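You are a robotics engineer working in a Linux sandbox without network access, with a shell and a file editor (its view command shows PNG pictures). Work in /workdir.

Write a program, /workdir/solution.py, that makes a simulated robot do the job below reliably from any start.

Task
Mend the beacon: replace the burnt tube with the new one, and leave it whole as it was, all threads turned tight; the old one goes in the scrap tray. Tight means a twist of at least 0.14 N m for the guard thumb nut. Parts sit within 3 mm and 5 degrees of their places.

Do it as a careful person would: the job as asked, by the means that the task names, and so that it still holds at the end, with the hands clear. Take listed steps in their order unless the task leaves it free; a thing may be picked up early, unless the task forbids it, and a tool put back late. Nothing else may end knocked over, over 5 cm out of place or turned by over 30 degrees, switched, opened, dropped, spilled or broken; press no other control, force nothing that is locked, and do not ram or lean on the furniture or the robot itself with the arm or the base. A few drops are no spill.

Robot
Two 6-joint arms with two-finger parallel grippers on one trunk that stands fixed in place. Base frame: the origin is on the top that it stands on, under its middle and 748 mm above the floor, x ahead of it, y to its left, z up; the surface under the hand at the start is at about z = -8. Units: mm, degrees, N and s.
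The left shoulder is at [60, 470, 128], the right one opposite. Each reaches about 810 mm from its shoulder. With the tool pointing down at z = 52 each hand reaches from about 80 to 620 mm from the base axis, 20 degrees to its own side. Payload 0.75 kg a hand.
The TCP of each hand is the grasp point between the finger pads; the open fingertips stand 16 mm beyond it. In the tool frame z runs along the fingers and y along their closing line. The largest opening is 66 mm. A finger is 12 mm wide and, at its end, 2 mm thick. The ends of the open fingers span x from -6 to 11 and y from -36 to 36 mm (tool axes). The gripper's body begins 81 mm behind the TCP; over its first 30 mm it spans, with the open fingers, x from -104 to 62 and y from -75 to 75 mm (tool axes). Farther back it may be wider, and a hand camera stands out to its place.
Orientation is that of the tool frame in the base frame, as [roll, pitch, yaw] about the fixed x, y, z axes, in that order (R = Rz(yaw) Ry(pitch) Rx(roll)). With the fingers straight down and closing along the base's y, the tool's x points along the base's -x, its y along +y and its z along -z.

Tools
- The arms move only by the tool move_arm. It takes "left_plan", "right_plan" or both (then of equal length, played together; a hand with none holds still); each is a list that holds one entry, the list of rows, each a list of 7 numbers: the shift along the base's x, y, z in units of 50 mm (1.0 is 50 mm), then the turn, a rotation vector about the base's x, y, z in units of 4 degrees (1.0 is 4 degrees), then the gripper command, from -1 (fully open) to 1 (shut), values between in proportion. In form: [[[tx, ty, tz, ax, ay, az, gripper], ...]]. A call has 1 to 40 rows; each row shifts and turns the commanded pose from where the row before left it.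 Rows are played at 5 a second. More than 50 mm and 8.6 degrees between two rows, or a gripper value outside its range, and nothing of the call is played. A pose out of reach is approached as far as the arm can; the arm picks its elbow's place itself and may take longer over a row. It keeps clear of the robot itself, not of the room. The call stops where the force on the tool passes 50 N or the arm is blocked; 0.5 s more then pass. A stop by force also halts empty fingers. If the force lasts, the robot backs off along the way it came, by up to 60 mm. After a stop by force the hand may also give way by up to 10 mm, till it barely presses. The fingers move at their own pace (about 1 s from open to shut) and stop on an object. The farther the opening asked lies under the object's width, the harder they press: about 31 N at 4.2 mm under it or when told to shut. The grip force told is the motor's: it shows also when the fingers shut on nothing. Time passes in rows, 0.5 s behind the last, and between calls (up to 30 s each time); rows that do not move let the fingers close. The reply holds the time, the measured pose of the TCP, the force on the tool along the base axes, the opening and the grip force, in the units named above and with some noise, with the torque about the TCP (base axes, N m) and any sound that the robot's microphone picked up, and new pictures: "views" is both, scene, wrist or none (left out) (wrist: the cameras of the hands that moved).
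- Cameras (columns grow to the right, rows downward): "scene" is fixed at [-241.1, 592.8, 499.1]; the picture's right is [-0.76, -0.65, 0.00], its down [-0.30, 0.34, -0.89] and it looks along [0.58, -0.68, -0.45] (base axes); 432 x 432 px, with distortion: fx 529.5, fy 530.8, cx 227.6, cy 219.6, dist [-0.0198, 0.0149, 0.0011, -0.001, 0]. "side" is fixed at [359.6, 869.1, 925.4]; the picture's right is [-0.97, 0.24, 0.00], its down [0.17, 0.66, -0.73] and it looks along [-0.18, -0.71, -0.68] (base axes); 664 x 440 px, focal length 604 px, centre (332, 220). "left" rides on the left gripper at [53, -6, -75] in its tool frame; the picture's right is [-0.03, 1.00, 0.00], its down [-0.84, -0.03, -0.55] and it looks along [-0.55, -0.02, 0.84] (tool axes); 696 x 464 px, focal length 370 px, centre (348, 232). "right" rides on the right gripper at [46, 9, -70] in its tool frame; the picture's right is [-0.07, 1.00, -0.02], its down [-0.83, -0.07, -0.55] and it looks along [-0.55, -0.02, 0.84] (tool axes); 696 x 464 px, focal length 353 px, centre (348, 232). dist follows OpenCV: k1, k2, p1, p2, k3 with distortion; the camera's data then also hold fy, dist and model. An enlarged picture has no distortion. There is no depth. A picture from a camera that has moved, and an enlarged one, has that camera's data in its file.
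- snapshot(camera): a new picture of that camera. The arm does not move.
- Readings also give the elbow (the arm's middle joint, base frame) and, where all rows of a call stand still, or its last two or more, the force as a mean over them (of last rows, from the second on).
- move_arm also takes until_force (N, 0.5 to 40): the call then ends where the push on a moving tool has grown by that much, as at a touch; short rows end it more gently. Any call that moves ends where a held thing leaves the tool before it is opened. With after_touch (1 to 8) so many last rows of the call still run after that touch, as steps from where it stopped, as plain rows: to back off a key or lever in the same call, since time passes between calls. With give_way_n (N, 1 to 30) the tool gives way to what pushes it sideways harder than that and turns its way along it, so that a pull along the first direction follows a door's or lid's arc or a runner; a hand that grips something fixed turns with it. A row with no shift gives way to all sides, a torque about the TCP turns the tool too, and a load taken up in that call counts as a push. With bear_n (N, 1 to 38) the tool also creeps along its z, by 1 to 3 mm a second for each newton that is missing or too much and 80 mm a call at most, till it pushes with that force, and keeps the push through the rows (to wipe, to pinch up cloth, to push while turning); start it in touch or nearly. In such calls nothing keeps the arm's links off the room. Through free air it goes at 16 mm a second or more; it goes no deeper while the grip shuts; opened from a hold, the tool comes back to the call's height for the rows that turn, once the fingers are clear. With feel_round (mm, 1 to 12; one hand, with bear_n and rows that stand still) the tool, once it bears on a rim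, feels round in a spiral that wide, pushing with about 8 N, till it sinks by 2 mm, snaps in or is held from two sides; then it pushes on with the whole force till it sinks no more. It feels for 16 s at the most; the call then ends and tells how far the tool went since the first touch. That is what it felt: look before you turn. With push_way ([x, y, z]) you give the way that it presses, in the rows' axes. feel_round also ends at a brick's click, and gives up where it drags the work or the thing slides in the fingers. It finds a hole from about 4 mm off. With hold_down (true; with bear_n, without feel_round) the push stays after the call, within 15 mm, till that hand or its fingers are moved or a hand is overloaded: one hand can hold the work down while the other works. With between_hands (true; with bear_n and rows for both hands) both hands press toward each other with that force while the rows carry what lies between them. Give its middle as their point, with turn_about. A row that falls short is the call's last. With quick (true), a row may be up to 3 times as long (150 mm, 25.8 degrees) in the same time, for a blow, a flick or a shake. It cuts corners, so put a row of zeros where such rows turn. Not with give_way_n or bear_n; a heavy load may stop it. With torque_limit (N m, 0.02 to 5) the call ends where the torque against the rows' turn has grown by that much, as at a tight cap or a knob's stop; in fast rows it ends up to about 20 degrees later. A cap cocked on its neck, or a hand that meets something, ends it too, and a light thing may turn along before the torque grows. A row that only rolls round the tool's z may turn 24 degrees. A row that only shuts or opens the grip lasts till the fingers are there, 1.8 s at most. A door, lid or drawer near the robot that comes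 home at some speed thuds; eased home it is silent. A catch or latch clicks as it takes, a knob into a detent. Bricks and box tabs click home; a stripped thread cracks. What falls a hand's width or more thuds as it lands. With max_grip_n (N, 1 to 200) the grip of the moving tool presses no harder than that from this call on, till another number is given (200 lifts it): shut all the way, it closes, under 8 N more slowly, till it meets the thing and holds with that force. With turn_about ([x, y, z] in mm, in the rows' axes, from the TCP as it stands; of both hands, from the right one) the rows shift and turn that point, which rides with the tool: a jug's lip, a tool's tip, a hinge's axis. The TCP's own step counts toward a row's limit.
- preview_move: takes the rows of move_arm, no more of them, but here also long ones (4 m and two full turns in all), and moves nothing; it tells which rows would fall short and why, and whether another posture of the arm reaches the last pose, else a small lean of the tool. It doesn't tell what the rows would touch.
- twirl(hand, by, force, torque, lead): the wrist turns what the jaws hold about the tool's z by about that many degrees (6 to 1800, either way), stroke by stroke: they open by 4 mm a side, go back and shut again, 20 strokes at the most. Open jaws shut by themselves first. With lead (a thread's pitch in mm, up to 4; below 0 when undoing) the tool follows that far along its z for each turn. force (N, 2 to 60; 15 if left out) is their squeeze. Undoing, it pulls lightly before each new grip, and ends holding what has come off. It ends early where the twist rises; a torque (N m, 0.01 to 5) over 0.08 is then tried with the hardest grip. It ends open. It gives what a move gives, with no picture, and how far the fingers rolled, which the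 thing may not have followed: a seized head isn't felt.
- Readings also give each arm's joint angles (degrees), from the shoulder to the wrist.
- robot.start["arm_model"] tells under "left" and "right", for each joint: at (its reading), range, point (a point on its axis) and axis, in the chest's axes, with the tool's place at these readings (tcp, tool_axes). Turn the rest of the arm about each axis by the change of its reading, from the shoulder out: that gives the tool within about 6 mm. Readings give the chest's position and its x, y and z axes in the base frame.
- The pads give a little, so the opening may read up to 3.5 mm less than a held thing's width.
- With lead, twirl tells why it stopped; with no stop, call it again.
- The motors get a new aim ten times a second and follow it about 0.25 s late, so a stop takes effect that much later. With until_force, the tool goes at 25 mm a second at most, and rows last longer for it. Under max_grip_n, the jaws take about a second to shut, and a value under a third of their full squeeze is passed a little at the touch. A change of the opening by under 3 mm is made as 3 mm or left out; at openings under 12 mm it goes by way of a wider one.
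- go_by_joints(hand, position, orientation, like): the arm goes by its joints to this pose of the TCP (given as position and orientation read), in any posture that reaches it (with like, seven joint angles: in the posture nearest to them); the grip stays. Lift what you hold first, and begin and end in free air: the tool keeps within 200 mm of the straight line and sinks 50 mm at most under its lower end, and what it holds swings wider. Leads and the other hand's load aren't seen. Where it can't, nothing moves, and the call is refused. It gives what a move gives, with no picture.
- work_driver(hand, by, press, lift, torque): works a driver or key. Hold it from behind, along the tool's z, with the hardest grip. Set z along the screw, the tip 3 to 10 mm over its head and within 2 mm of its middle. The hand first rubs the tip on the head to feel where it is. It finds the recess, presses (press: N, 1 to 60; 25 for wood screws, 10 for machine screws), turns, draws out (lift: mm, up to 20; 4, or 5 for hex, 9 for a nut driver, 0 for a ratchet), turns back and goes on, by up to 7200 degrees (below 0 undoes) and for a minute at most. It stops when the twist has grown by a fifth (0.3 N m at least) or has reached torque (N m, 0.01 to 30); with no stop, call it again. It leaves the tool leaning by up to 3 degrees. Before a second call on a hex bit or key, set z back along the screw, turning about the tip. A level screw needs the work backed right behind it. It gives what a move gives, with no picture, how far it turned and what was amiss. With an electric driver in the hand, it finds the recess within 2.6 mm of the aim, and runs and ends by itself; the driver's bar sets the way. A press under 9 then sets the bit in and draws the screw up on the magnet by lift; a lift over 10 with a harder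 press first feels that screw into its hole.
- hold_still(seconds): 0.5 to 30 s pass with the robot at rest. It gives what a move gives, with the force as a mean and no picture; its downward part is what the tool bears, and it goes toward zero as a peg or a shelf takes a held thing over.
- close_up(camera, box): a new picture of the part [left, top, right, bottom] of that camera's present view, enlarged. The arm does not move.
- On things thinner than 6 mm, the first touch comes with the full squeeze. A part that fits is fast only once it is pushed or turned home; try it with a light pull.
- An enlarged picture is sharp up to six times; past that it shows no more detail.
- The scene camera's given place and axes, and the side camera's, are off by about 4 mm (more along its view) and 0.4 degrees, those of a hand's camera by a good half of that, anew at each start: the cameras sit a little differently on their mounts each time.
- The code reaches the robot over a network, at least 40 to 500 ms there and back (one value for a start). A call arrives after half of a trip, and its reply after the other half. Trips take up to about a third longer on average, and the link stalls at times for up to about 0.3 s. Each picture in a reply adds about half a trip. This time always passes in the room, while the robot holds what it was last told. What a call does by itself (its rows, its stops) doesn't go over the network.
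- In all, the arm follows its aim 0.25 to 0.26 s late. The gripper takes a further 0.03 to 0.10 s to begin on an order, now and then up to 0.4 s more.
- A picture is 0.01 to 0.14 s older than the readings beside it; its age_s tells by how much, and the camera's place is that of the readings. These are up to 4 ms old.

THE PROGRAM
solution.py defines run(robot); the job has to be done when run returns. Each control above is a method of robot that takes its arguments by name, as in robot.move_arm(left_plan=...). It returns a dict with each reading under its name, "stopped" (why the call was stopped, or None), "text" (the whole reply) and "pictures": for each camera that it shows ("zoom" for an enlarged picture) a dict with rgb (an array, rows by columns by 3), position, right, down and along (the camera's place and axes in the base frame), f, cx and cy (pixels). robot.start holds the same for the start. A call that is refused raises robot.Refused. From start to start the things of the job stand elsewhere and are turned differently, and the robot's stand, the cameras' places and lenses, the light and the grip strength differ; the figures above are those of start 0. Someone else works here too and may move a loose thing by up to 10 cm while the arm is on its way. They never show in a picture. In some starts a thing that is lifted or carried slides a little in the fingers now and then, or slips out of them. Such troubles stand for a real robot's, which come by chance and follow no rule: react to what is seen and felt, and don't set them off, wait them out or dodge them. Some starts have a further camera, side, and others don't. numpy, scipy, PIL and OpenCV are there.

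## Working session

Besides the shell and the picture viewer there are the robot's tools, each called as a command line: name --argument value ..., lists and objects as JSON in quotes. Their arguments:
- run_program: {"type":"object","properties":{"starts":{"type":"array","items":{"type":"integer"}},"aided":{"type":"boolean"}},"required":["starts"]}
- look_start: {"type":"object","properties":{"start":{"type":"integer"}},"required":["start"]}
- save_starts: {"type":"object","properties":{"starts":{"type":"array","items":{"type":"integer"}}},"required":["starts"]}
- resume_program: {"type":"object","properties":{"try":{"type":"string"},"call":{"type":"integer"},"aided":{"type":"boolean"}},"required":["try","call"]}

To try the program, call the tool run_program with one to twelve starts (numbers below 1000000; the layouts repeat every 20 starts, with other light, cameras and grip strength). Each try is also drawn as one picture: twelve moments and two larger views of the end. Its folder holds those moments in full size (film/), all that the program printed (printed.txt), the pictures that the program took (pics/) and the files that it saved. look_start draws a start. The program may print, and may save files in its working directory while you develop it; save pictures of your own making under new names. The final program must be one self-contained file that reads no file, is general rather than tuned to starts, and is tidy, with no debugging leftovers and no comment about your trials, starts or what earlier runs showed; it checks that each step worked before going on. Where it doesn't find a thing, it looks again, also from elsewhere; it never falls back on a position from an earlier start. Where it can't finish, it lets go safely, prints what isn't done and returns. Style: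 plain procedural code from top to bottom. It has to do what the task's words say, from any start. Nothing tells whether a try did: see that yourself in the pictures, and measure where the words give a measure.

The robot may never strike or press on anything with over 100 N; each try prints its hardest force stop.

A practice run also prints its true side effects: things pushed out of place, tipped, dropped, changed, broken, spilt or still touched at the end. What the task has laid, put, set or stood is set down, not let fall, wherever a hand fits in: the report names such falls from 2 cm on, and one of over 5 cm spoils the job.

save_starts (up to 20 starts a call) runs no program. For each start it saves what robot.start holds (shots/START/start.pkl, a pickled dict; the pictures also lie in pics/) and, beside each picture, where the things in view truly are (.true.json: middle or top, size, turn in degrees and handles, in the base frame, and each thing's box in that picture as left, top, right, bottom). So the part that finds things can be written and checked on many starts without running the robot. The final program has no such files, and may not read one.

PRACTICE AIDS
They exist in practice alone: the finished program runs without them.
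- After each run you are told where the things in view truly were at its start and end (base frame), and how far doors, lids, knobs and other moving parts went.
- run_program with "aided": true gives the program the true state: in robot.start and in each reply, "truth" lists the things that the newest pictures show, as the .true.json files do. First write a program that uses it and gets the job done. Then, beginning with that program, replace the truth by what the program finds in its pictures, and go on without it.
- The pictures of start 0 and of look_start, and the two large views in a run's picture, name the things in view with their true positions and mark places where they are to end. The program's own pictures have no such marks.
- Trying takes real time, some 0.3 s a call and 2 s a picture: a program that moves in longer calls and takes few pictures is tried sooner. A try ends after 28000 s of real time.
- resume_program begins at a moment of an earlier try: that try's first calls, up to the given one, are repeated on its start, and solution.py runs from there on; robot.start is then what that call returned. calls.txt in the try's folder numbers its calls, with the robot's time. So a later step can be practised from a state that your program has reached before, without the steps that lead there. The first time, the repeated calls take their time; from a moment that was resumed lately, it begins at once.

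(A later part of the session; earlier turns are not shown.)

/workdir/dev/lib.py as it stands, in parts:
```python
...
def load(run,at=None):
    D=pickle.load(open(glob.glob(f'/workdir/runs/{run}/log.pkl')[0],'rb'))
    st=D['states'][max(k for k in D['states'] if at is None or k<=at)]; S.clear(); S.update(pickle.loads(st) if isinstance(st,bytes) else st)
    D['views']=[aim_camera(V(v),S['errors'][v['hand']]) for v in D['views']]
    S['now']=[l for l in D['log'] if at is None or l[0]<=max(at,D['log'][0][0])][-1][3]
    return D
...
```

```bash
cd /workdir && cat src/p6* src/p7* src/p8*
```

```text
# -------------------------------------------------------------- thumb nuts

STROKE = 40  # as far as the fingers can turn beside the guard
THREAD = 5.2  # how far a nut rises from tight to free
FIRM = 0.14 + 0.12 + 0.14  # N m: the twist asked, the wrist's friction and a margin
NUTS = {"first nut": STUDS[0], "second nut": STUDS[1]}


def nut_pose(nut):
    """The hand's pose on a nut, leaning a little away from the guard."""
    outward = heading(nut["R"][:, 0] * S["stud"])
    R = leaning(4.5, outward) @ down(outward + S["camera side"])
    return to_world(nut, UP * (GRIPS["nut"][0] + 4)) - R @ [0.3, 0, 12], R


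def choose_stance(x):
    """Choose the hand for the nut at x, and whether its camera is to be outside or over the guard."""
    heights, efforts = height_map(but=["base"]), {}
    for side in (0, 180):
        S.update({"stud": x, "camera side": side})
        p, R = nut_pose(seated("nut", x))
        poses = [(p + UP * 50, R), (p, R @ yawed(25)), (p, R @ yawed(-25))]
        for hand in HANDS:
            wound = max(0, abs(joints_for(hand, p, R)[5]) + 25 - JOINT_HIGH[5])
            efforts[hand, side] = 3 * (hand != S["main"]) + side / 45 + wound + sum(
                hardship(hand, heights, *pair, 30) for pair in poses)
    hand, S["camera side"] = min(efforts, key=efforts.get)
    return hand


def sight_nut(hand):
    """See where the nut is on its stud now. The base's place follows it."""
    view, base = look(hand), S["base"]
    nut = search(view, [dict(S["nut"], R=base["R"])], [15, 15, 0], [3, 3, 1.5, 0, 0, 0])
    if nut["match"] < 0.45:
        raise Slipped
    stud = np.array([S["stud"], 0, 0])
    block = dict(base, p=np.r_[nut["p"][:2], base["p"][2]], shape=([solid(BLOCK["points"] - stud)], []))
    cage = dict(base, shape=([lathe([(39, 0), (39, 75)])], []))
    block = search(view, spun(block, range(-18, 19, 3)), [0, 0, 0], [0.7, 0.7, 0.7, 0, 0, 3], [nut, cage])
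    R = block["R"] if block["match"] > 0.4 else base["R"]
    S["base"] = S["things"]["base"] = dict(base, p=np.r_[nut["p"][:2], base["p"][2]] - R @ stud * S["size"], R=R)
    S["nut"] = dict(nut, R=R)


def reach_nut(hand, nut):
    """Bring the fingers down from over the guard to either side of a nut, and feel its width."""
    take_turn(hand, gap_for("nut"))
    S["nut"] = dict(nut, R=S["base"]["R"])
    p, R = nut_pose(S["nut"])
    move(hand, p + UP * 60 + unit((p - S["base"]["p"]) * [1, 1, 0]) * 8, R)
    settle(hand, p + UP * 20, R, 2, 3)
    sight_nut(hand)
    if lower(hand, *nut_pose(S["nut"]), 7) > 3:
        raise Slipped
    grip(hand, 0)
    if not holds(hand, "nut"):
        raise Slipped
    S["light grip"] = opening(hand) - 0.6
    grip(hand, gap_for("nut"))


def centre_on_nut(hand, roll):
    """Centre the open fingers on the nut, rolled."""
    take_turn(hand, gap_for("nut"))
    sight_nut(hand)
    p, R = nut_pose(S["nut"])
    settle(hand, p, R @ yawed(roll), 1.2, 3)
    ease(hand)


def strokes(hand, way, count):
    """Quick strokes, so lightly gripped that the fingers slip before they would turn the base."""
    half = S["aim"][hand][1][:, 2] * way * STROKE / 2
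    there = [row(hand, rotation=half * share, width=S["light grip"]) for share in (1, 1, 0)]
    back = [row(hand, rotation=-half * share) for share in (1, 1, 0)]
    stopped = play(hand, (there + back) * count, max_grip_n=200, quick=True, torque_limit=0.1)
    if stopped:
        centre_on_nut(hand, -way * STROKE / 2)
    return stopped


def spin(hand, way):
    """Turn the nut on (way 1) or off (way -1) until it gets no farther; give how far it has come in all."""
    heights, progress, stopped = S["nut heights"], [], ""
    centre_on_nut(hand, -way * STROKE / 2)  # heights compare well only when seen from one side
    place = S["base"]["p"]
    for _ in range(40):
        centre_on_nut(hand, -way * STROKE / 2)
        heights.append(S["nut"]["p"][2])
        gone = way * (heights[0] - heights[-1])
        progress += [gone] * (not stopped)
        span = 2 if gone > THREAD - 0.8 else 4
        stalled = len(progress) > span and gone - progress[-1 - span] < 0.2 * span
        drags_base = way > 0 and gone > THREAD - 1.7 and norm(S["base"]["p"] - place) > 4
        if "torque" in stopped or stalled or drags_base:
            break
        place = S["base"]["p"]
        stopped = strokes(hand, way, 6)
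    return gone


def wrench(hand, way, torque=0.6, start=-STROKE / 2, angle=STROKE):
    """One slow stroke, bearing down so that the base stays put; give the twist read at its end, infinite at a stop."""
    centre_on_nut(hand, way * start)
    grip(hand, 0)
    press(hand, *pose(hand), -UP * 11)
    step = S["aim"][hand][1][:, 2] * way * 2.5
    stopped = play(hand, [row(hand, rotation=step)] * round(angle / 2.5), torque_limit=torque)
    twist = np.inf if "torque" in stopped else way * S["now"][hand + "_ft_torque"][2]
    if not stopped:
        ease(hand)
    grip(hand, gap_for("nut"))
    return twist


def tighten(hand):
    """Wrench a nut that has begun to resist until it keeps a firm twist, drags the base or lets the fingers slip."""
    before, twists = S["base"]["R"], [0]
    for start in (-STROKE / 2, 0) * 4:  # in one half of a stroke the fingers merely ride down the knurls
        twists.append(wrench(hand, 1, start=start, angle=STROKE / 2))
        sight_nut(hand)
        if min(twists[-2:]) > FIRM or norm(turn_vector(S["base"]["R"] @ before.T)) > 6:
            break


def base_stayed(view, rise):
    """Tell that the base has not come up with the nut."""
    base, held, x = S["base"], [carried(view["hand"])], S["stud"]
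    tipped = base["R"] @ turn([0, -np.sign(x) * np.degrees(rise / 140), 0])
    lifted = dict(base, p=base["p"] + UP * rise * 80 / 140, R=tipped)
    return search(view, spun(base, (-4, 0, 4)), [6, 6, 0], [3, 3, 0.3, 0, 0, 3], held)["match"] > max(
        0.35, search(view, [lifted], [6, 6, 0], [3, 3, 0.3, 0.3, 0.3, 3], held)["match"])


def lift_nut(hand, name):
    """Try with a light pull whether the nut comes off."""
    for way, count in ((1, 1), (-1, 2)):  # a turn back frees a nut that binds at the thread's end
        centre_on_nut(hand, -way * STROKE / 2)
        strokes(hand, way, count)
    centre_on_nut(hand, 0)
    grip(hand, 0, GRIPS["nut"][2])
    begin_hold(hand, name, S["nut"])
    p, R = pose(hand)
    if lower(hand, p + UP * 16, R, 4, UP) < 2 and base_stayed(look(hand), 16):
        return True
    lower(hand, p, R)
    ease(hand)
    del S["held"][hand]
    return False


def turn_off(hand, name, nut):
    """Unscrew a nut until it rises no more and lift it off; tell whether that worked."""
    reach_nut(hand, nut)
    set_fitted([part for part in S["fitted"] if part != ("nut", S["stud"])])
    risen = 0
    for attempt in range(6):
        if risen < 2.2:
            wrench(hand, -1)
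        risen = spin(hand, -1)
        if risen < 2.2 and attempt < 2:
            S["light grip"] -= 0.4
        elif lift_nut(hand, name):
            return True
    let_go(hand, S["nut"])
    return False


def turn_tight(hand, nut):
    """Run a nut down its thread and tighten it; tell whether it is down and tight."""
    reach_nut(hand, nut)
    for _ in range(6):
        run_down = spin(hand, 1) > THREAD - 1.7
        stiff = any(wrench(hand, 1, torque) > FIRM for torque in (0.24, 0.24, 0.24, 0.2, 0.17, 0.17))
        if stiff and run_down:
            tighten(hand)
            break
        if stiff:  # it is cocked
            wrench(hand, -1)
            wrench(hand, -1)
        S["light grip"] -= 0.4
    let_go(hand, S["nut"])
    return stiff and run_down


def unscrew(name):
    S["nut heights"] = []
    take_off(choose_stance(NUTS[name]), name, NUTS[name], nut_pose, turn_off)


def screw_on(name):
    x = NUTS[name]
    for _ in range(4):
        hand = choose_stance(x)
        if name in S["things"]:
            put_on(hand, name, x, nut_pose)
            S["nut heights"] = []
        nut = sight_on_beacon(hand, "nut", x, nut_pose)
        try:
            if not nut:
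                set_fitted(S["fitted"][:-1])
                S["things"][name] = resting("nut", seated("nut", x)["p"])[0][0]
            elif turn_tight(hand, nut):
                return
        except Slipped:
            let_go(hand, S["nut"])
    raise RuntimeError(f"the {name} could not be turned tight")

# --------------------------------------------------------------- the tubes

def ready_tube():
    """Have the new tube stand, and look at it from all sides until its stripe shows."""
    hand = S["main"]
    for offset in (0, 20, -20):
        t = stand_up("new tube")
        for yaw in heading(SHOULDER[hand] - t["p"]) + offset + np.array([0, 70, 140, -70, -140]):
            R = down(yaw)
            places = [t["p"] + UP * 115 + R[:, 0] * out for out in (75, 45, 15)]
            travel(hand, min(places, key=lambda p: hardship(hand, height_map(), p, R)), R)
            view = look(hand)
            seen = see(view, t)
            if seen and by_stripe(view, seen):
                S["things"]["new tube"] = by_stripe(view, seen)
                return
    raise RuntimeError("the new tube's stripe was not found")


def pulling_pose(hand, towards):
    """The left hand astride the burnt tube or the right one on it, leaning towards a heading."""
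    if hand == "left":
        R = down(towards + 180, -50)
        return S["base"]["p"] + yawed(towards)[:, 0] * 8 + UP * 3 - R @ [-1.7, 0, 16], R
    R = down(towards + 180, -42)
    return to_world(S["base"], UP * 11.5) - R @ (TIP - [0, 0, 3.5]), R


def plan_pull():
    """The headings towards which the two hands lean, nearly opposite to one another."""
    heights, costs = height_map(but=["base"]), {}
    for hand in HANDS:
        for towards in range(-180, 180, 5):
            p, R = pulling_pose(hand, towards)
            q = joints_for(hand, p, R)
            off_axis = abs(wrap(2 * (towards - heading(S["base"]["R"][:, 0])))) / 2
            away = p + UP * 45 + yawed(towards)[:, 0] * (45 if hand == "right" else 10)
            costs[hand, towards] = (hardship(hand, heights, p, R, 56) + hardship(hand, heights, away, R, 56)
                                    + 6 * abs(np.sin(np.radians(q[3:5])).prod())
                                    + 15 * (hand == "left" and 26 < off_axis < 68))  # a finger would meet a stud
    pairs = [(a, wrap(a + apart)) for a in range(-180, 180, 5) for apart in range(155, 206, 5)]
    best = min(pairs, key=lambda ab: costs["left", ab[0]] + costs["right", ab[1]] - abs(wrap(ab[0] - ab[1])) / 15)
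    return dict(zip(HANDS, best))


def keep_clear(p, R, width):
    """Keep tall things from being parked where a hand will be."""
    points = hand_points(p, R, width)
    ceiling = np.full(GRID.shape[:2], 999.0)
    np.minimum.at(ceiling, tuple(cells(points).T), points[:, 2] - table_height())
    S["ceiling"] = np.minimum(S["ceiling"], ndimage.minimum_filter(ceiling, 9))


def bear_on_base(towards):
    """Hold the base down with the left hand."""
    take_turn("left", 62 * S["size"])
    approach_base("left", *pulling_pose("left", towards))
    p, R = pulling_pose("left", towards)
    settle("left", p + UP * 25, R, 2, 3)
    follow_base(look("left"))
    p, R = pulling_pose("left", towards)
    lower("left", p - UP * 3, R)
    for force in (9, 18, 26):
        press("left", p + UP * miss("left", p, R)[2], R, -UP * force)
    return pose("left")


def grip_burnt_tube(towards):
    p, R = pulling_pose("right", towards)
    grip("right", gap_for("tube"))
    travel("right", p - R[:, 2] * 60 + UP * 45, R)
    for distance in (45, 18):
        settle("right", p - R[:, 2] * distance, R, 2, 3)
        follow_base(look("right"), [fingers(*pose("left"), opening("left"))])
        p, R = pulling_pose("right", towards)
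    lower("right", p, R, 5, R[:, 2])
    grip("right", 0)
    return pose("right")


def tug(hold, touch, way):
    """Tug at the burnt tube, harder whenever it has not given; tell whether the right hand got free."""
    force, risen = 4, 0
    for _ in range(30):
        stopped = press("right", *hold, way * force, 25)
        before, risen = risen, miss("right", *hold)[2] - miss("left", *touch)[2]
        ease("right")
        if risen > 16 or stopped:
            break
        force = min(34, force + 3 * (risen - before < 0.6))
    return risen > 16


def pull_tube():
    """One hand holds the base down while the other pulls the burnt tube; tell whether it came."""
    towards = plan_pull()
    touch = bear_on_base(towards["left"])
    hold = grip_burnt_tube(towards["right"])
    back = yawed(towards["right"])[:, 0]
    S["heard"] = ""
    free = tug(hold, touch, UP + 0.2 * back)
    out = "pop" in S["heard"] or free and holds("right", "tube")
    if out:
        set_fitted([])
    else:
        grip("right", gap_for("tube"))
    move("right", hold[0] + UP * (60 if out else 45) + back * 45, hold[1])
    ease("left")
    move("left", touch[0] + UP * 70 - back * 15, touch[1])
    go_home("left")
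    if out:
        begin_hold("right", "burnt tube", seated("tube"), hold)
    return out


def scrap_tube():
    """Pull the burnt tube and lay it in the tray, until the tray's floor shows it."""
    if not any(pull_tube() for _ in range(4)):
        raise RuntimeError("the burnt tube could not be pulled")
    for _ in range(5):
        try:
            if "right" not in S["held"]:
                find("right", "burnt tube")
                if not pick_up("burnt tube", ["right"]):
                    continue
            measure_hold("right", find_tray("right")[-1])
            set_down("right", place_in_tray("right"))
        except Slipped:
            rise("right", 30)
        take_turn("right", 66)
        if tray_filled(find_tray("right")):
            S["things"].pop("burnt tube", None)
            return
    raise RuntimeError("the burnt tube is not in the tray")


def find_tray(hand):
    """Look at the tray, past either side of what the hand holds, until most of it has shown; give the views."""
    last = target = S["things"]["tray"]["p"]
    views = []
    for aside in (0, 0.42, -0.42, 0.42, -0.42, 0.42, -0.42)[hand in S["held"]:]:
        poses = outlooks(hand, target, 360, aside)
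        travel(hand, *poses[len(views) // 2 % len(poses)])
        views.append(look(hand))
        tray = sight_tray(views, last)
        if tray["match"] > 0.8:
            break
        target = tray["p"] if tray["match"] > 0.15 else last
    if tray["match"] < 0.45:
        raise RuntimeError("the scrap tray was not found")
    S["things"]["tray"] = tray
    return views


def tray_filled(views):
    """Tell whether something lies on the tray's floor."""
    floor, red = to_world(S["things"]["tray"], box(range(-50, 51, 4), range(-34, 35, 4), (16,))), []
    for view in views:
        pixels = project(view, floor[~hidden(view["fingers"], floor, view["C"], 2)])
        red += list(sample(redness(view), pixels[in_view(view, pixels)]))
    return sum(red) < 0.95 * len(red)


def place_in_tray(hand):
    """How the hand can rest the tube that it holds on the tray's floor."""
    heights, back = height_map(but=["tray"]), -S["held"][hand]["R"][2]
    angle, height = min(RESTS["tube"], key=lambda rest: abs(rest[0] - np.degrees(np.arccos(back[2]))))
    places = []
    for towards in range(0, 360, 15):
        place = S["things"]["tray"]["p"] + yawed(towards) @ [15, 0, height * S["size"] + 4]
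        places.append(thing("tube", place, leaning(-angle, towards) @ yawed(towards - heading(back))))

    def effort(t):
        p, R = pose_to_put(hand, t)
        swing = abs(joints_for(hand, p, R) - joints(hand))[3:].sum()
        return hardship(hand, heights, p, R, 40) + strain(hand, p + UP * 60, R) + swing / 200

    return min(places, key=effort)


def by_stripe(view, t):
    """The tube, turned so that its -y is at its red stripe; None if the view does not show that."""
    outward = hoop(1, 0, count=120)
    points = to_world(t, 11.84 * outward + UP * np.array([8, 11, 14])[:, None, None])
    pixels = project(view, points)
    visible = outward @ unit(to_local(t, view["C"]) * [1, 1, 0]) > 0.45
    visible &= in_view(view, pixels[1]) & ~hidden(view["fingers"], points[1], view["C"], 0.7)
    if visible.sum() < 12:
        return None
    red = sample(hues(view), pixels)[:, visible, 0].mean(0)
    red = np.maximum(red - np.median(red) - 0.25, 0)
    if red.sum() < 0.6:
        return None
    return dict(t, R=t["R"] @ yawed(heading(red @ outward[visible]) + 90))


def push_home(hand):
    """Push the tube into its socket until it snaps in; if it binds, let it right itself and grip it anew."""
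    for _ in range(3):
        grip(hand, 0)
        for force in range(8, 41, 4):
            snapped = "snap" in S["heard"]
            p, R = pose_to_put(hand, seated("tube"))
            if press(hand, p + UP * miss(hand, p, R)[2], R, -UP * force) or snapped:
                break
        ease(hand)
        measure_hold(hand, look(hand))
        t = dict(seated("tube"), p=carried(hand)["p"])
        if "snap" in S["heard"] or t["p"][2] < S["base"]["p"][2] + 1:
            return
        del S["held"][hand]
        grip(hand, gap_for("tube"))
        settle(hand, *pose_to_take(t))
        begin_hold(hand, "new tube", t)
    let_go(hand, t)
    raise RuntimeError("the new tube did not snap into its socket")


# ----------------------------------------------------------------- the job

def look_round():
    views = take_bearings()
    tube, tray = sight_tube(views), sight_tray(views)
    if not tube or tray["match"] < 0.45:
        views += survey(60)
        tube, tray = sight_tube(views), sight_tray(views)
    if not tube or tray["match"] < 0.2:
        raise RuntimeError("the new tube or the scrap tray was not found")
    S["things"].update({"new tube": tube, "tray": tray})
    carve(views)
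    for hand, towards in plan_pull().items():
        keep_clear(*pulling_pose(hand, towards), 56)


def uncover(name):
    take_off(S["main"], name)


def refit(name):
    put_on(S["main"], name)


def job():
    steps = [("find the parts", look_round), ("stand the new tube ready", stand_up, "new tube")]
    steps += [(f"take off the {name}", unscrew, name) for name in NUTS]
    steps += [(f"take off the {name}", uncover, name) for name in COVERS[::-1]]
    steps += [("put the burnt tube in the tray", scrap_tube)]
    steps += [(f"put on the {name}", refit, name) for name in ("new tube", *COVERS)]
    steps += [(f"turn the {name} tight", screw_on, name) for name in NUTS]
    return steps


def withdraw():
    """Set down whatever is still held and take both hands away."""
    for hand in sorted(HANDS, key=lambda hand: hand not in S["held"]) if "fixed" in S else ():
        try:
            if hand in S["held"]:
                set_down(hand, standing_place(hand) if S["held"][hand]["kind"] == "tube" else parking_place(hand))
            go_home(hand)
        except (RuntimeError, Slipped, S["robot"].Refused):
            print(f"The {hand} hand could not be put away.")


def work(steps):
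    for i, (_, step, *arguments) in enumerate(steps):
        try:
            step(*arguments)
        except (RuntimeError, S["robot"].Refused) as trouble:
            print(f"Stopped: {trouble}. Not done: " + "; ".join(left[0] for left in steps[i:]))
            break
    withdraw()


def run(robot):
    S.clear()
    S.update({"robot": robot, "now": robot.start, "size": 1.0, "things": {}, "held": {}, "heard": "",
              "table hue": {}, "ceiling": np.full(GRID.shape[:2], 999.0),
              "errors": {hand: np.zeros(15) for hand in HANDS},
              "play": dict.fromkeys(HANDS, PLAY), "width": dict.fromkeys(HANDS, 66),
              "fitted": [(kind, 0) for kind in ("tube", *COVERS)] + [("nut", x) for x in STUDS]})
    S["aim"] = {hand: (read_pose(hand)[0] + UP * 6, down(180)) for hand in HANDS}
    work(job())
```

```bash
cd /workdir && cat dev/hm.py dev/lib.py dev/build.py dev/wrap.py dev/drop.py; ls runs | tail -30; ls runs/045_start55
```

```text
"""hm.py RUN:CALL ... : height map with truth footprints, and the last film frame -> dev/t.png"""
exec(open('/workdir/dev/lib.py').read())
import os
def hmap(D,at,k=2):
    H=height_map(); im=cv2.applyColorMap(np.uint8(np.clip(H,0,300)/300*255),cv2.COLORMAP_TURBO); im[H==0]=235
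    im=cv2.resize(im,None,fx=k,fy=k,interpolation=cv2.INTER_NEAREST); T={}
    for l in D['log']:
        if l[0]<=at:
            for t in l[3].get('truth') or []: T[t['name']]=t
    px=lambda p:((p[...,1::-1]-GRID[0,0,1::-1])/CELL*k+k/2).astype(np.int32)
    for t in T.values():
        if 'centre' in t and any(w in t['name'] for w in('leaflet','bin','clock','holder')):
            s=np.array(t['size'])/2; c=np.array(t['centre'])+[7,0,0]+(box((-1,1),(-1,1),(0,))[[0,1,3,2]]*s)@yawed(t['yaw']).T
            cv2.polylines(im,[px(c)],True,(255,0,255),1)
    for h in HANDS:
        p,R,_,pv=chain(h,joints(h)); cv2.polylines(im,[px(np.vstack([pv[1:4],p]))],False,(0,0,0),1)
        for u in px(hand_points(*pose(h),opening(h))): cv2.circle(im,tuple(int(x) for x in u),1,(0,0,0),-1)
    return im[::-1,::-1].copy()
if __name__=='__main__':
  ims=[]
  for a in sys.argv[1:]:
    r,at=a.split(':'); D=load(r,int(at)); im=label(hmap(D,int(at)),a); ims.append(im)
    if not os.environ.get('NOFILM'):
        f=cv2.imread(sorted(glob.glob('/workdir/runs/%s/film/*'%r))[-1]); ims.append(cv2.resize(f,im.shape[1::-1]))
  tile(ims,3 if os.environ.get('NOFILM') else 2)
import glob,pickle,sys,time,json
exec(''.join(open(f).read() for f in sorted(glob.glob('/workdir/src/p*.py'))))
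np.set_printoptions(precision=2,suppress=True,linewidth=200)
class V(dict):
    def __missing__(s,k):
        if k=='rgb': return cv2.imdecode(s['png'],1)
        if k=='image': s[k]=cv2.GaussianBlur(s['rgb'].astype(np.float32),(0,0),.8); return s[k]
        raise KeyError(k)
def load(run,at=None):
    D=pickle.load(open(glob.glob(f'/workdir/runs/{run}/log.pkl')[0],'rb'))
    st=D['states'][max(k for k in D['states'] if at is None or k<=at)]; S.clear(); S.update(pickle.loads(st) if isinstance(st,bytes) else st)
    D['views']=[aim_camera(V(v),S['errors'][v['hand']]) for v in D['views']]
    S['now']=[l for l in D['log'] if at is None or l[0]<=max(at,D['log'][0][0])][-1][3]
    return D
def draw(v,Es,k=2,cols=((0,255,0),(255,0,255),(0,255,255))*9):
    im=cv2.resize(v['rgb'],None,fx=k,fy=k,interpolation=cv2.INTER_CUBIC if k>1 else cv2.INTER_AREA)
    for E,col in zip(Es,cols):
        for u in (E if E.shape[1]==2 else project(v,E[:,:3])):
            if abs(u).max()<5000: cv2.circle(im,tuple(np.round(((u+.5)*k-.5)*16).astype(int)),12 if k>1 else 6,col,-1,cv2.LINE_AA,4)
    return im[:,:,::-1].copy()
def label(im,s): cv2.putText(im,s,(3,14),0,.45,(0,0,0),3); cv2.putText(im,s,(3,14),0,.45,(0,255,255),1); return im
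def tile(ims,n,f='/workdir/dev/t.png'):
    ims=list(ims)+[0*ims[0]]*(-len(ims)%n); cv2.imwrite(f,np.vstack([np.hstack(ims[i:i+n]) for i in range(0,len(ims),n)]))
def plot(series,size=(300,300),title=''):
    im=np.full((size[1],size[0],3),255,np.uint8); A=np.vstack([s for s in series if len(s)]); lo,hi=A.min(0),A.max(0); hi=hi+1e-6
    f=lambda p:np.c_[10+(p[:,0]-lo[0])/(hi[0]-lo[0])*(size[0]-20),size[1]-10-(p[:,1]-lo[1])/(hi[1]-lo[1])*(size[1]-40)].astype(np.int32)
    z=f(np.zeros((1,2)))[0]; cv2.line(im,(int(z[0]),0),(int(z[0]),size[1]),(200,200,200)); cv2.line(im,(0,int(z[1])),(size[0],int(z[1])),(200,200,200))
    rg=np.random.RandomState(1)
    for s in series:
        c=tuple(int(x) for x in rg.randint(0,200,3))
        if len(s):
            cv2.polylines(im,[f(s)],False,c,1,cv2.LINE_AA)
            for p in f(s): cv2.circle(im,tuple(int(x) for x in p),2,c,-1)
    cv2.putText(im,title+' x %.1f..%.1f y %.1f..%.1f'%(lo[0],hi[0],lo[1],hi[1]),(3,14),0,.4,(0,0,0)); return im
"""build.py [final] | [exp.py] [TRY CALL]"""
import sys,glob,pickle,base64,zlib
a=sys.argv[1:]
src=''.join(open(f).read() for f in sorted(glob.glob('/workdir/src/p*.py')))
if a[:1]!=['final']:
    exp=open(a.pop(0)).read() if a and a[0].endswith('.py') else ''
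    st,at='',0
    if a:
        at=int(a[1]); st=pickle.load(open(f'/workdir/runs/{a[0]}/log.pkl','rb'))['states'][int(a[2]) if a[2:] else at]; st=base64.b64encode(zlib.compress(st if isinstance(st,bytes) else pickle.dumps(st))).decode()
    src+=f'\nRESUME_AT={at}\nRESUME_STATE="{st}"\nTRACE={open("/workdir/dev/trace.txt").read()!r}\n'+exp+open('/workdir/dev/wrap.py').read()
open('/workdir/solution.py','w').write(src.rstrip()+'\n'); compile(src,'solution.py','exec'); print(len(src.split('\n')),'lines')

# ======== development wrapper (not part of the final program)
import pickle as _pk, copy as _cp, traceback as _tb, time as _tm
np.set_printoptions(precision=2, suppress=True, linewidth=200)
_LOG=[]; _VIEWS=[]; _FITS=[]; _STATES={}; _N=[RESUME_AT]; _TRUTH={}
_call0,_look0,_fit0,_search0=call,look,fit,search
def _small(S): return {k:v for k,v in S.items() if k not in('robot','now','views','finger views')}
def _snap(x): return {k:_snap(v) for k,v in x.items()} if isinstance(x,dict) else x
_T0=_tm.time()
def call(control,**k):
    if _tm.time()-_T0>5000 or S["now"]["t"]>4800: raise KeyError('dev time cap')
    _STATES.setdefault(_N[0],_snap(_small(S)))
    r=_call0(control,**k); _N[0]+=1
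    _LOG.append((_N[0],control,k,{a:b for a,b in S['now'].items() if a not in('pictures','arm_model')}))
    if r.get('heard') or r['stopped']: say('  !',r.get('heard',''),(r['stopped'] or '')[:70],[S['now'][h+'_ft_torque'][2] for h in HANDS])
    for t in r.get('truth',[]): _TRUTH[t['name']]=t
    _LOG[-1][3]['lead']=_cp.deepcopy(S.get('play')); _LOG[-1][3]['goal']=_GOAL.pop() if _GOAL else None
    return r
_GOAL=[]; _move0=move
def move(hand,p,R,step=30):
    _GOAL[:]=[(np.array(p,float),R)]; return _move0(hand,p,R,step)
def look(hand):
    v=_look0(hand); v['id']=len(_VIEWS); v['n']=_N[0]
    _VIEWS.append({**{k:x for k,x in v.items() if k!='image'},'png':cv2.imencode('.png',S['now']['pictures'][hand]['rgb'])[1],'width':opening(hand),'truth':S['now'].get('truth')})
    return v
_depth=[0]
def _note(views,t,others):
    if not _depth[0]:
        who=[f.name for f in _tb.extract_stack()[:-2]][-3:]
        for v in views: _FITS.append(dict(view=v.get('id'),n=v.get('n'),kind=t.get('kind'),p=t['p'],R=t['R'],size=t['size'],match=t['match'],who=who,C=v['C'],VR=v['R'],px=project(v,edges(v,t,[*others,v['fingers']])[:,:3]).astype(np.float32)))
def fit(views,t,sigma,others=(),*a,**k):
    r=_fit0(views,t,sigma,others,*a,**k)
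    if a: return r
    pass; _note(views,r,others); return r
def search(view,g,span,sigma,others=(),tries=4):
    _depth[0]+=1
    try: r=_search0(view,g,span,sigma,others,tries)
    finally: _depth[0]-=1
    _note([view],r,others); return r
_OUT=open('say.txt','w')
def say(*a): print('[%d %.0fs]'%(_N[0],S['now']['t']),*a,file=_OUT,flush=True)
def show(h,tag=''):
    r=S['now']; say(tag,pose(h)[0],'F',r[h+'_ft_force'],r[h+'_ft_torque'],'w',r[h+'_width'],r[h+'_grasp_force'],r['stopped'] or '')
def tr(*names):
    r=call('snapshot',camera='scene')
    for t in r.get('truth',[]):
        if not names or any(n in t['name'] for n in names): print('      T',t['name'],t.get('centre'),t['yaw'],t.get('tilt'),t.get('foot_top_z'))
def szoom(p,half=40,cam='scene'):
    c=call('snapshot',camera=cam)['pictures'][cam]; d=np.array(p)-c['position']; u=np.array([d@c['right'],d@c['down']])/(d@c['along'])*c['f']+[c['cx'],c['cy']]
    call('close_up',camera=cam,box=[int(x) for x in(u[0]-half,u[1]-half,u[0]+half,u[1]+half)])
def mark(tag=''):
    _STATES[_N[0]]=_snap(_small(S)); say('MARK',tag)
def _brief(x):
    if isinstance(x,dict) and 'p' in x: return '<%s %s yaw %.1f tilt %.1f m %.2f>'%(x.get('kind'),x['p'].round(1),heading(x['R'][:,0]),tilt(x['R']),x.get('match',-1))
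    if isinstance(x,dict): return '{..}'
    if isinstance(x,np.ndarray): return str(x.round(2)) if x.ndim==1 and x.size<16 else 'A'
    if isinstance(x,(list,tuple)): return '('+' '.join(_brief(y) for y in x[:3])+')'
    if isinstance(x,float): return '%.2f'%x
    return str(x)
def _trace(name,marks):
    f=globals()[name]
    def g(*a,**k):
        if marks: mark(name+_brief(a))
        r=f(*a,**k); say(' '*2+name+_brief(a),'->',_brief(r)); return r
    globals()[name]=g
for _n in TRACE.split():
    if _n.strip('*') in globals(): _trace(_n.strip('*'),_n.endswith('*'))
_run0=globals().get('run')
def run(robot):
    t0=_tm.time()
    try:
        if RESUME_STATE:
            import base64,zlib
            S.update(_pk.loads(zlib.decompress(base64.b64decode(RESUME_STATE)))); S['robot']=robot; S['now']=robot.start; S['things']['base']=S['base']
        (globals().get('experiment') or _run0)(robot)
    except Exception as e: say(_tb.format_exc()); print(repr(e)[:200],[f.name for f in _tb.extract_tb(e.__traceback__)][-3:])
    mark('end'); say('real',_tm.time()-t0,'cpu',_tm.process_time())
    _pk.dump(dict(log=_LOG,views=_VIEWS,fits=_FITS,states=_STATES),open('log.pkl','wb'))

_travel0=travel; _dropped=set()
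def travel(hand,p,R):
    if hand in S['held']:
        t=S['held'][hand]; key=(t['name'],'pop' in S.get('dev','') or not S['fitted'] or 'new tube' not in S['things'])
        if key not in _dropped and 'ceiling' in S and S['now']['t']>250:
            _dropped.add(key); rg=np.random.RandomState(int(S['now']['t']*1000)%2**31)
            if rg.rand()<DROP_P:
                at,R0=pose(hand); mode=rg.randint(3); top=max(at[2],table_height()+150)
                on_base=norm((at-S['base']['p'])[:2])<80
                if on_base or mode==2:
                    goal=p+UP*rg.uniform(30,90) if on_base else at+UP*rg.uniform(30,90)
                    _travel0(hand,goal,R if on_base else R0)
                else: move(hand,at+UP*rg.uniform(30,90),R0)
                if mode:
                    at,R0=pose(hand); move(hand,at,leaning(32,heading(SHOULDER[hand]-at)+rg.uniform(-70,70))@R0)
                say('DROP',t['name'],mode,pose(hand)[0]); print('DROP',t['name'],mode,end='; ')
                call('move_arm',**{hand+'_plan':[[row(hand,width=66)]*4+[row(hand)]*6]}); watch_hold(hand)
    _travel0(hand,p,R)
DROP_P=0.3
038_start24
039_start30
040_start30
041_start30
042_start24
043_start24
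044_start26
044_start28
044_start29
044_start31
044_start32
044_start33
044_start37
044_start39
044_start40
044_start44
044_start50
044_start58
045_start41
045_start42
045_start43
045_start45
045_start46
045_start47
045_start48
045_start52
045_start54
045_start55
045_start56
045_start59
calls.txt
film
film.png
log.pkl
pics
printed.txt
say.txt
solution.py
```

```bash
cd /workdir && cat dev/ed.py; cat dev/tile.py; ls shots; ls shots/15/pics; cat shots/15/pics/*scene.true.json | head -c 3500
```

```text
"""helpers to edit src by function name"""
import re,glob
def _find(name):
    for f in sorted(glob.glob('/workdir/src/p*.py')):
        s=open(f).read(); m=re.search(r'^def %s\(.*?(?=^\S|\Z)'%name,s.replace('\ndef %s('%name,'\ndef %s('%name),flags=re.S|re.M)
        if m: return f,s,m
    raise KeyError(name)
def put(text,after=None):
    """replace each def in text (or insert it after the previous one / `after`)"""
    for block in re.split(r'\n\n\n(?=def )',text.strip('\n')):
        name=re.match(r'def (\w+)',block)[1]
        try:
            f,s,m=_find(name); tail=m[0][len(m[0].rstrip('\n')):]; s=s[:m.start()]+block+tail+s[m.end():]
        except KeyError:
            f,s,m=_find(after); e=m.start()+len(m[0].rstrip('\n')); s=s[:e]+'\n\n\n'+block+s[e:]
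        open(f,'w').write(s); after=name
def drop(*names):
    for name in names:
        f,s,m=_find(name); s=s[:m.start()]+s[m.end():]; open(f,'w').write(s.rstrip('\n')+'\n')
def sub(a,b):
    hits=[f for f in glob.glob('/workdir/src/p*.py') if a in open(f).read()]
    assert len(hits)==1 and open(hits[0]).read().count(a)==1,(a,hits)
    s=open(hits[0]).read(); open(hits[0],'w').write(s.replace(a,b))
import sys,cv2,numpy as np
out=sys.argv[1]; n=int(sys.argv[2]); fs=sys.argv[3:]
import os
sc=float(os.environ.get('SC',1))
ims=[cv2.imread(f) for f in fs]
ims=[cv2.resize(i,None,fx=sc,fy=sc,interpolation=cv2.INTER_AREA) for i in ims]
h=max(i.shape[0] for i in ims); w=max(i.shape[1] for i in ims)
rows=(len(ims)+n-1)//n
m=np.zeros((rows*h,n*w,3),np.uint8)
for k,(i,f) in enumerate(zip(ims,fs)):
    cv2.putText(i,os.path.basename(f)[:-4],(3,14),0,0.45,(0,255,255),1)
    m[k//n*h:k//n*h+i.shape[0],k%n*w:k%n*w+i.shape[1]]=i
cv2.imwrite(out,m)
0
1
10
11
12
13
14
15
16
17
18
19
2
20
3
4
5
6
7
8
9
000_left.json
000_left.png
000_left.true.json
000_right.json
000_right.png
000_right.true.json
000_scene.json
000_scene.png
000_scene.true.json
000_side.json
000_side.png
000_side.true.json
{"time_s": 0.0, "things": [{"name": "beacon base", "centre": [161.0, 46.0, 24.0], "size": [159.0, 101.0, 56.0], "yaw": -65.0, "tilt": 0, "foot_top_z": [-4.0, 52.0], "box": [143, 254, 217, 294]}, {"name": "new tube", "centre": [26.0, 241.0, 11.0], "size": [39.0, 39.0, 62.0], "yaw": -116.0, "tilt": 103, "foot_top_z": [-18.0, 41.0], "box": [132, 306, 161, 330]}, {"name": "amber dome", "centre": [160.0, 47.0, 68.0], "size": [63.0, 63.0, 74.0], "yaw": -65.0, "tilt": 0, "foot_top_z": [31.0, 105.0], "box": [168, 228, 195, 264]}, {"name": "wire guard", "centre": [160.0, 47.0, 81.0], "size": [142.0, 76.0, 92.0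], "yaw": -65.0, "tilt": 0, "foot_top_z": [35.0, 128.0], "box": [162, 217, 200, 273]}, {"name": "guard thumb nut", "centre": [135.0, 100.0, 46.0], "size": [21.0, 21.0, 13.0], "yaw": -108.0, "tilt": 0, "foot_top_z": [39.0, 52.0], "box": [164, 260, 175, 269]}, {"name": "guard thumb nut", "centre": [186.0, -8.0, 45.0], "size": [21.0, 21.0, 13.0], "yaw": 107.0, "tilt": 0, "foot_top_z": [38.0, 52.0]}, {"name": "scrap", "top": [186.0, -234.0, 0.0], "size": [130.0, 107.0], "yaw": -89.0}, {"name": "leaflet", "centre": [380.0, -4.0, 131.0], "size": [428.0, 196.0, 270.0], "yaw": -91.0, "tilt": 0, "foot_top_z": [-4.0, 266.0], "box": [35, 134, 228, 284]}, {"name": "scrap tray", "centre": [186.0, -234.0, 15.0], "size": [136.0, 113.0, 37.0], "yaw": -89.0, "tilt": 0, "foot_top_z": [-4.0, 33.0], "box": [228, 228, 295, 256]}, {"name": "spare tube holder", "centre": [267.0, 336.0, 35.0], "size": [77.0, 77.0, 19.0], "yaw": -23.0, "tilt": 90, "foot_top_z": [-4.0, 73.0], "box": [18, 263, 29, 267]}, {"name": "alarm clock", "centre": [384.0, -496.0, 77.0], "size": [103.0, 57.0, 164.0], "yaw": -122.0, "tilt": 4, "foot_top_z": [-6.0, 161.0], "box": [251, 165, 289, 219]}]}
```

```bash
cd /workdir && python - <<'E'
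import glob,os
L={}
for f in sorted(glob.glob('runs/03[4-6]*/log.pkl')+glob.glob('runs/04[45]*/log.pkl')):
    r=f.split('/')[1]; L[int(r.split('start')[1])%20]=r
print(sorted(L.items()))
E
nproc; free -g; df -h /workdir | tail -1; python dev/hm.py 045_start55:99999 045_start56:99999 045_start41:99999
```

```text
[(0, '044_start40'), (1, '045_start41'), (2, '045_start42'), (3, '045_start43'), (4, '044_start44'), (5, '045_start45'), (6, '045_start46'), (7, '045_start47'), (8, '045_start48'), (9, '044_start29'), (10, '044_start50'), (11, '044_start31'), (12, '045_start52'), (13, '044_start33'), (14, '045_start54'), (15, '045_start55'), (16, '045_start56'), (17, '044_start37'), (18, '044_start58'), (19, '045_start59')]
2
               total        used        free      shared  buff/cache   available
Mem:               3           0           3           0           0           3
Swap:              0           0           0
/dev/vda        252G   12G   70G  15% /
```

View /workdir/dev/t.png

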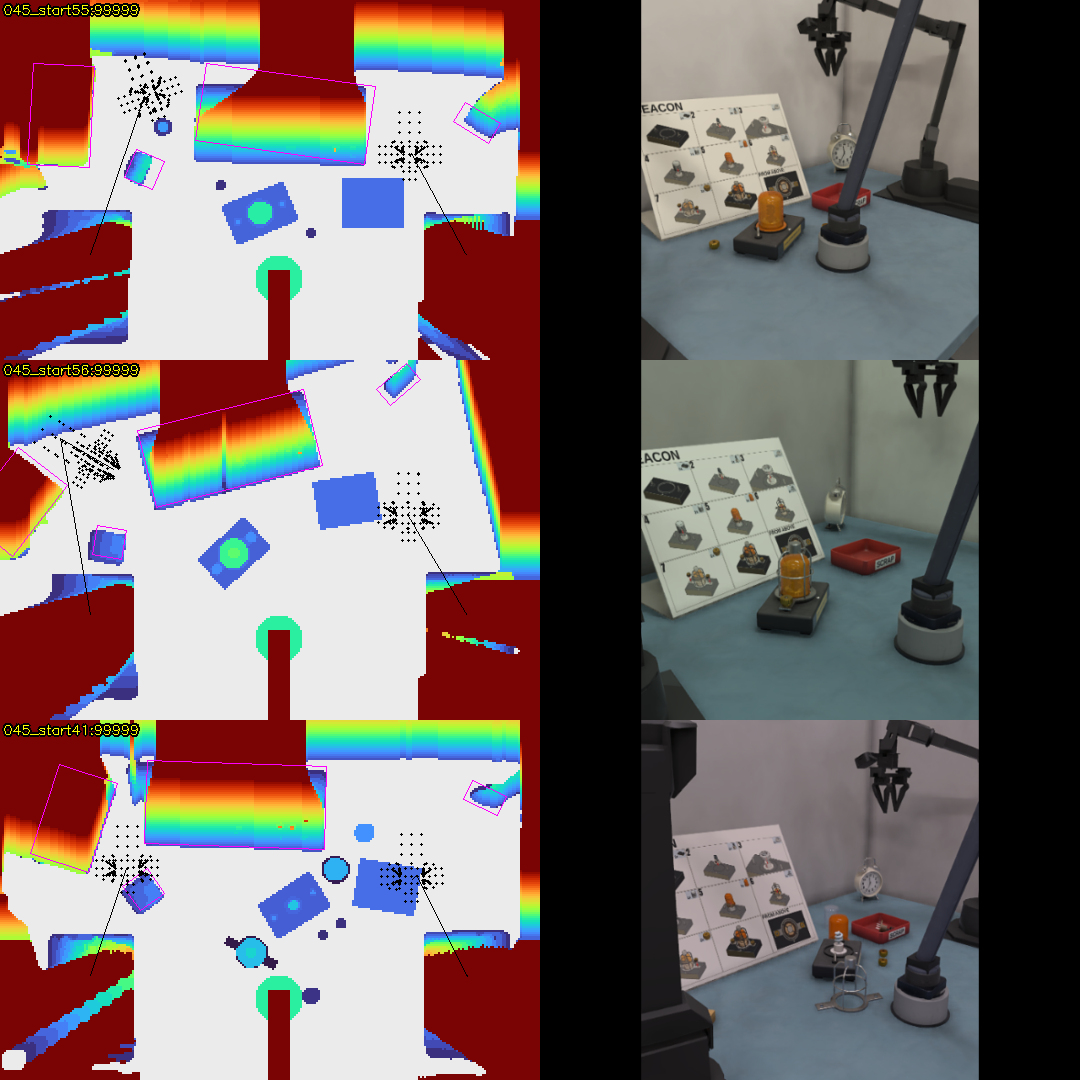

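```bash
cd /workdir && python - <<'E'
import json,glob
for s in range(21):
    T={}
    for f in glob.glob(f'shots/{s}/pics/*.true.json'):
        for t in json.load(open(f))['things']: T[t['name']]=t
    g=lambda n:(T[n]['centre'][:2],T[n]['yaw']) if n in T else None
    print(s,'leaf',g('leaflet'),T['leaflet']['size'],'base',g('beacon base'),'tube',g('new tube'),'tray',g('scrap tray'),[ (n,T[n].get('centre')) for n in T if n not in('leaflet','beacon base','new tube','scrap tray','scrap','amber dome','wire guard','guard thumb nut','ribbed lens','burnt tube') and 'ring' not in n and 'lens' not in n and 'bin' not in n])
E
```

```text
Traceback (most recent call last):
  File "<stdin>", line 7, in <module>
KeyError: 'leaflet'
```

```bash
cd /workdir && python - <<'E'
import json,glob
for s in range(21):
    T={}
    for f in glob.glob(f'shots/{s}/pics/*.true.json'):
        for t in json.load(open(f))['things']: T[t['name']]=t
    g=lambda n:([int(x) for x in T[n]['centre'][:2]],int(T[n]['yaw'])) if n in T else None
    print(s,'leaf',g('leaflet'),T.get('leaflet',{}).get('size'),'base',g('beacon base'),'tube',g('new tube'),'tray',g('scrap tray'),'hold',g('spare tube holder'))
E
```

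```text
0 leaf None None base None tube None tray None hold None
1 leaf ([478, 108], -92) [449.0, 206.0, 283.0] base ([228, -30], -59) tube ([269, 99], -37) tray ([277, -273], -95) hold ([266, 338], -55)
2 leaf ([521, 130], -86) [429.0, 197.0, 271.0] base ([157, 206], -96) tube ([436, 444], -146) tray ([406, -192], -71) hold ([334, 418], -121)
3 leaf ([469, 81], -99) [401.0, 184.0, 254.0] base ([241, 7], -76) tube ([166, 282], -135) tray ([284, -259], -95) hold ([304, 351], -93)
4 leaf ([463, 181], -75) [408.0, 187.0, 258.0] base ([151, 179], -29) tube ([275, 251], -80) tray ([354, -195], -94) hold ([247, 396], -123)
5 leaf ([577, 49], -87) [394.0, 181.0, 249.0] base ([249, 62], -127) tube ([408, 134], -33) tray ([362, -290], -95) hold ([392, 253], -88)
6 leaf ([453, -165], -101) [415.0, 190.0, 262.0] base ([175, 117], -92) tube ([351, 322], 132) tray ([215, -211], 97) hold ([335, 176], -125)
7 leaf ([471, 151], -96) [440.0, 202.0, 278.0] base ([150, 5], -89) tube ([215, 339], -177) tray ([259, -253], -105) hold ([312, 406], 140)
8 leaf ([550, 124], -94) [435.0, 199.0, 275.0] base ([245, 81], -133) tube ([259, 218], 60) tray ([359, -204], -88) hold ([374, 439], -133)
9 leaf ([476, -161], -95) [408.0, 187.0, 258.0] base ([133, 111], -99) tube ([264, -72], -158) tray ([146, -209], -74) hold ([352, 215], -148)
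10 leaf ([512, -22], -107) [445.0, 204.0, 281.0] base ([287, 93], -120) tube ([275, 222], -46) tray ([229, -145], -171) hold ([380, 284], -45)
11 leaf None None base ([186, 166], -29) tube ([339, 210], 33) tray None hold ([365, 357], -71)
12 leaf None None base ([226, 201], -91) tube ([234, 480], 42) tray None hold ([290, 399], -138)
13 leaf ([567, -15], -94) [437.0, 201.0, 276.0] base ([201, 54], -129) tube ([186, 321], 42) tray ([381, -252], -86) hold ([452, 353], -52)
14 leaf None None base ([298, 183], -96) tube ([369, -46], -76) tray ([305, -173], -64) hold ([478, 242], -123)
15 leaf ([380, -4], -91) [428.0, 196.0, 270.0] base ([161, 46], -65) tube ([26, 241], -116) tray ([186, -234], -89) hold ([267, 336], -23)
16 leaf ([470, 123], -76) [429.0, 197.0, 271.0] base ([218, 113], -48) tube ([128, 241], -72) tray ([345, -169], -81) hold ([234, 424], -100)
17 leaf ([472, 129], -87) [435.0, 199.0, 275.0] base ([252, -43], -84) tube ([141, 142], 124) tray ([343, -207], -78) hold ([293, 387], -80)
18 leaf ([579, -47], -90) [440.0, 202.0, 278.0] base ([208, 59], -45) tube ([400, 43], -44) tray ([318, -140], -84) hold ([309, 200], -18)
19 leaf ([433, -11], -104) [414.0, 190.0, 262.0] base ([207, 67], -116) tube ([317, 387], -135) tray ([204, -252], -109) hold ([317, 250], -168)
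20 leaf None None base None tube None tray None hold None
```

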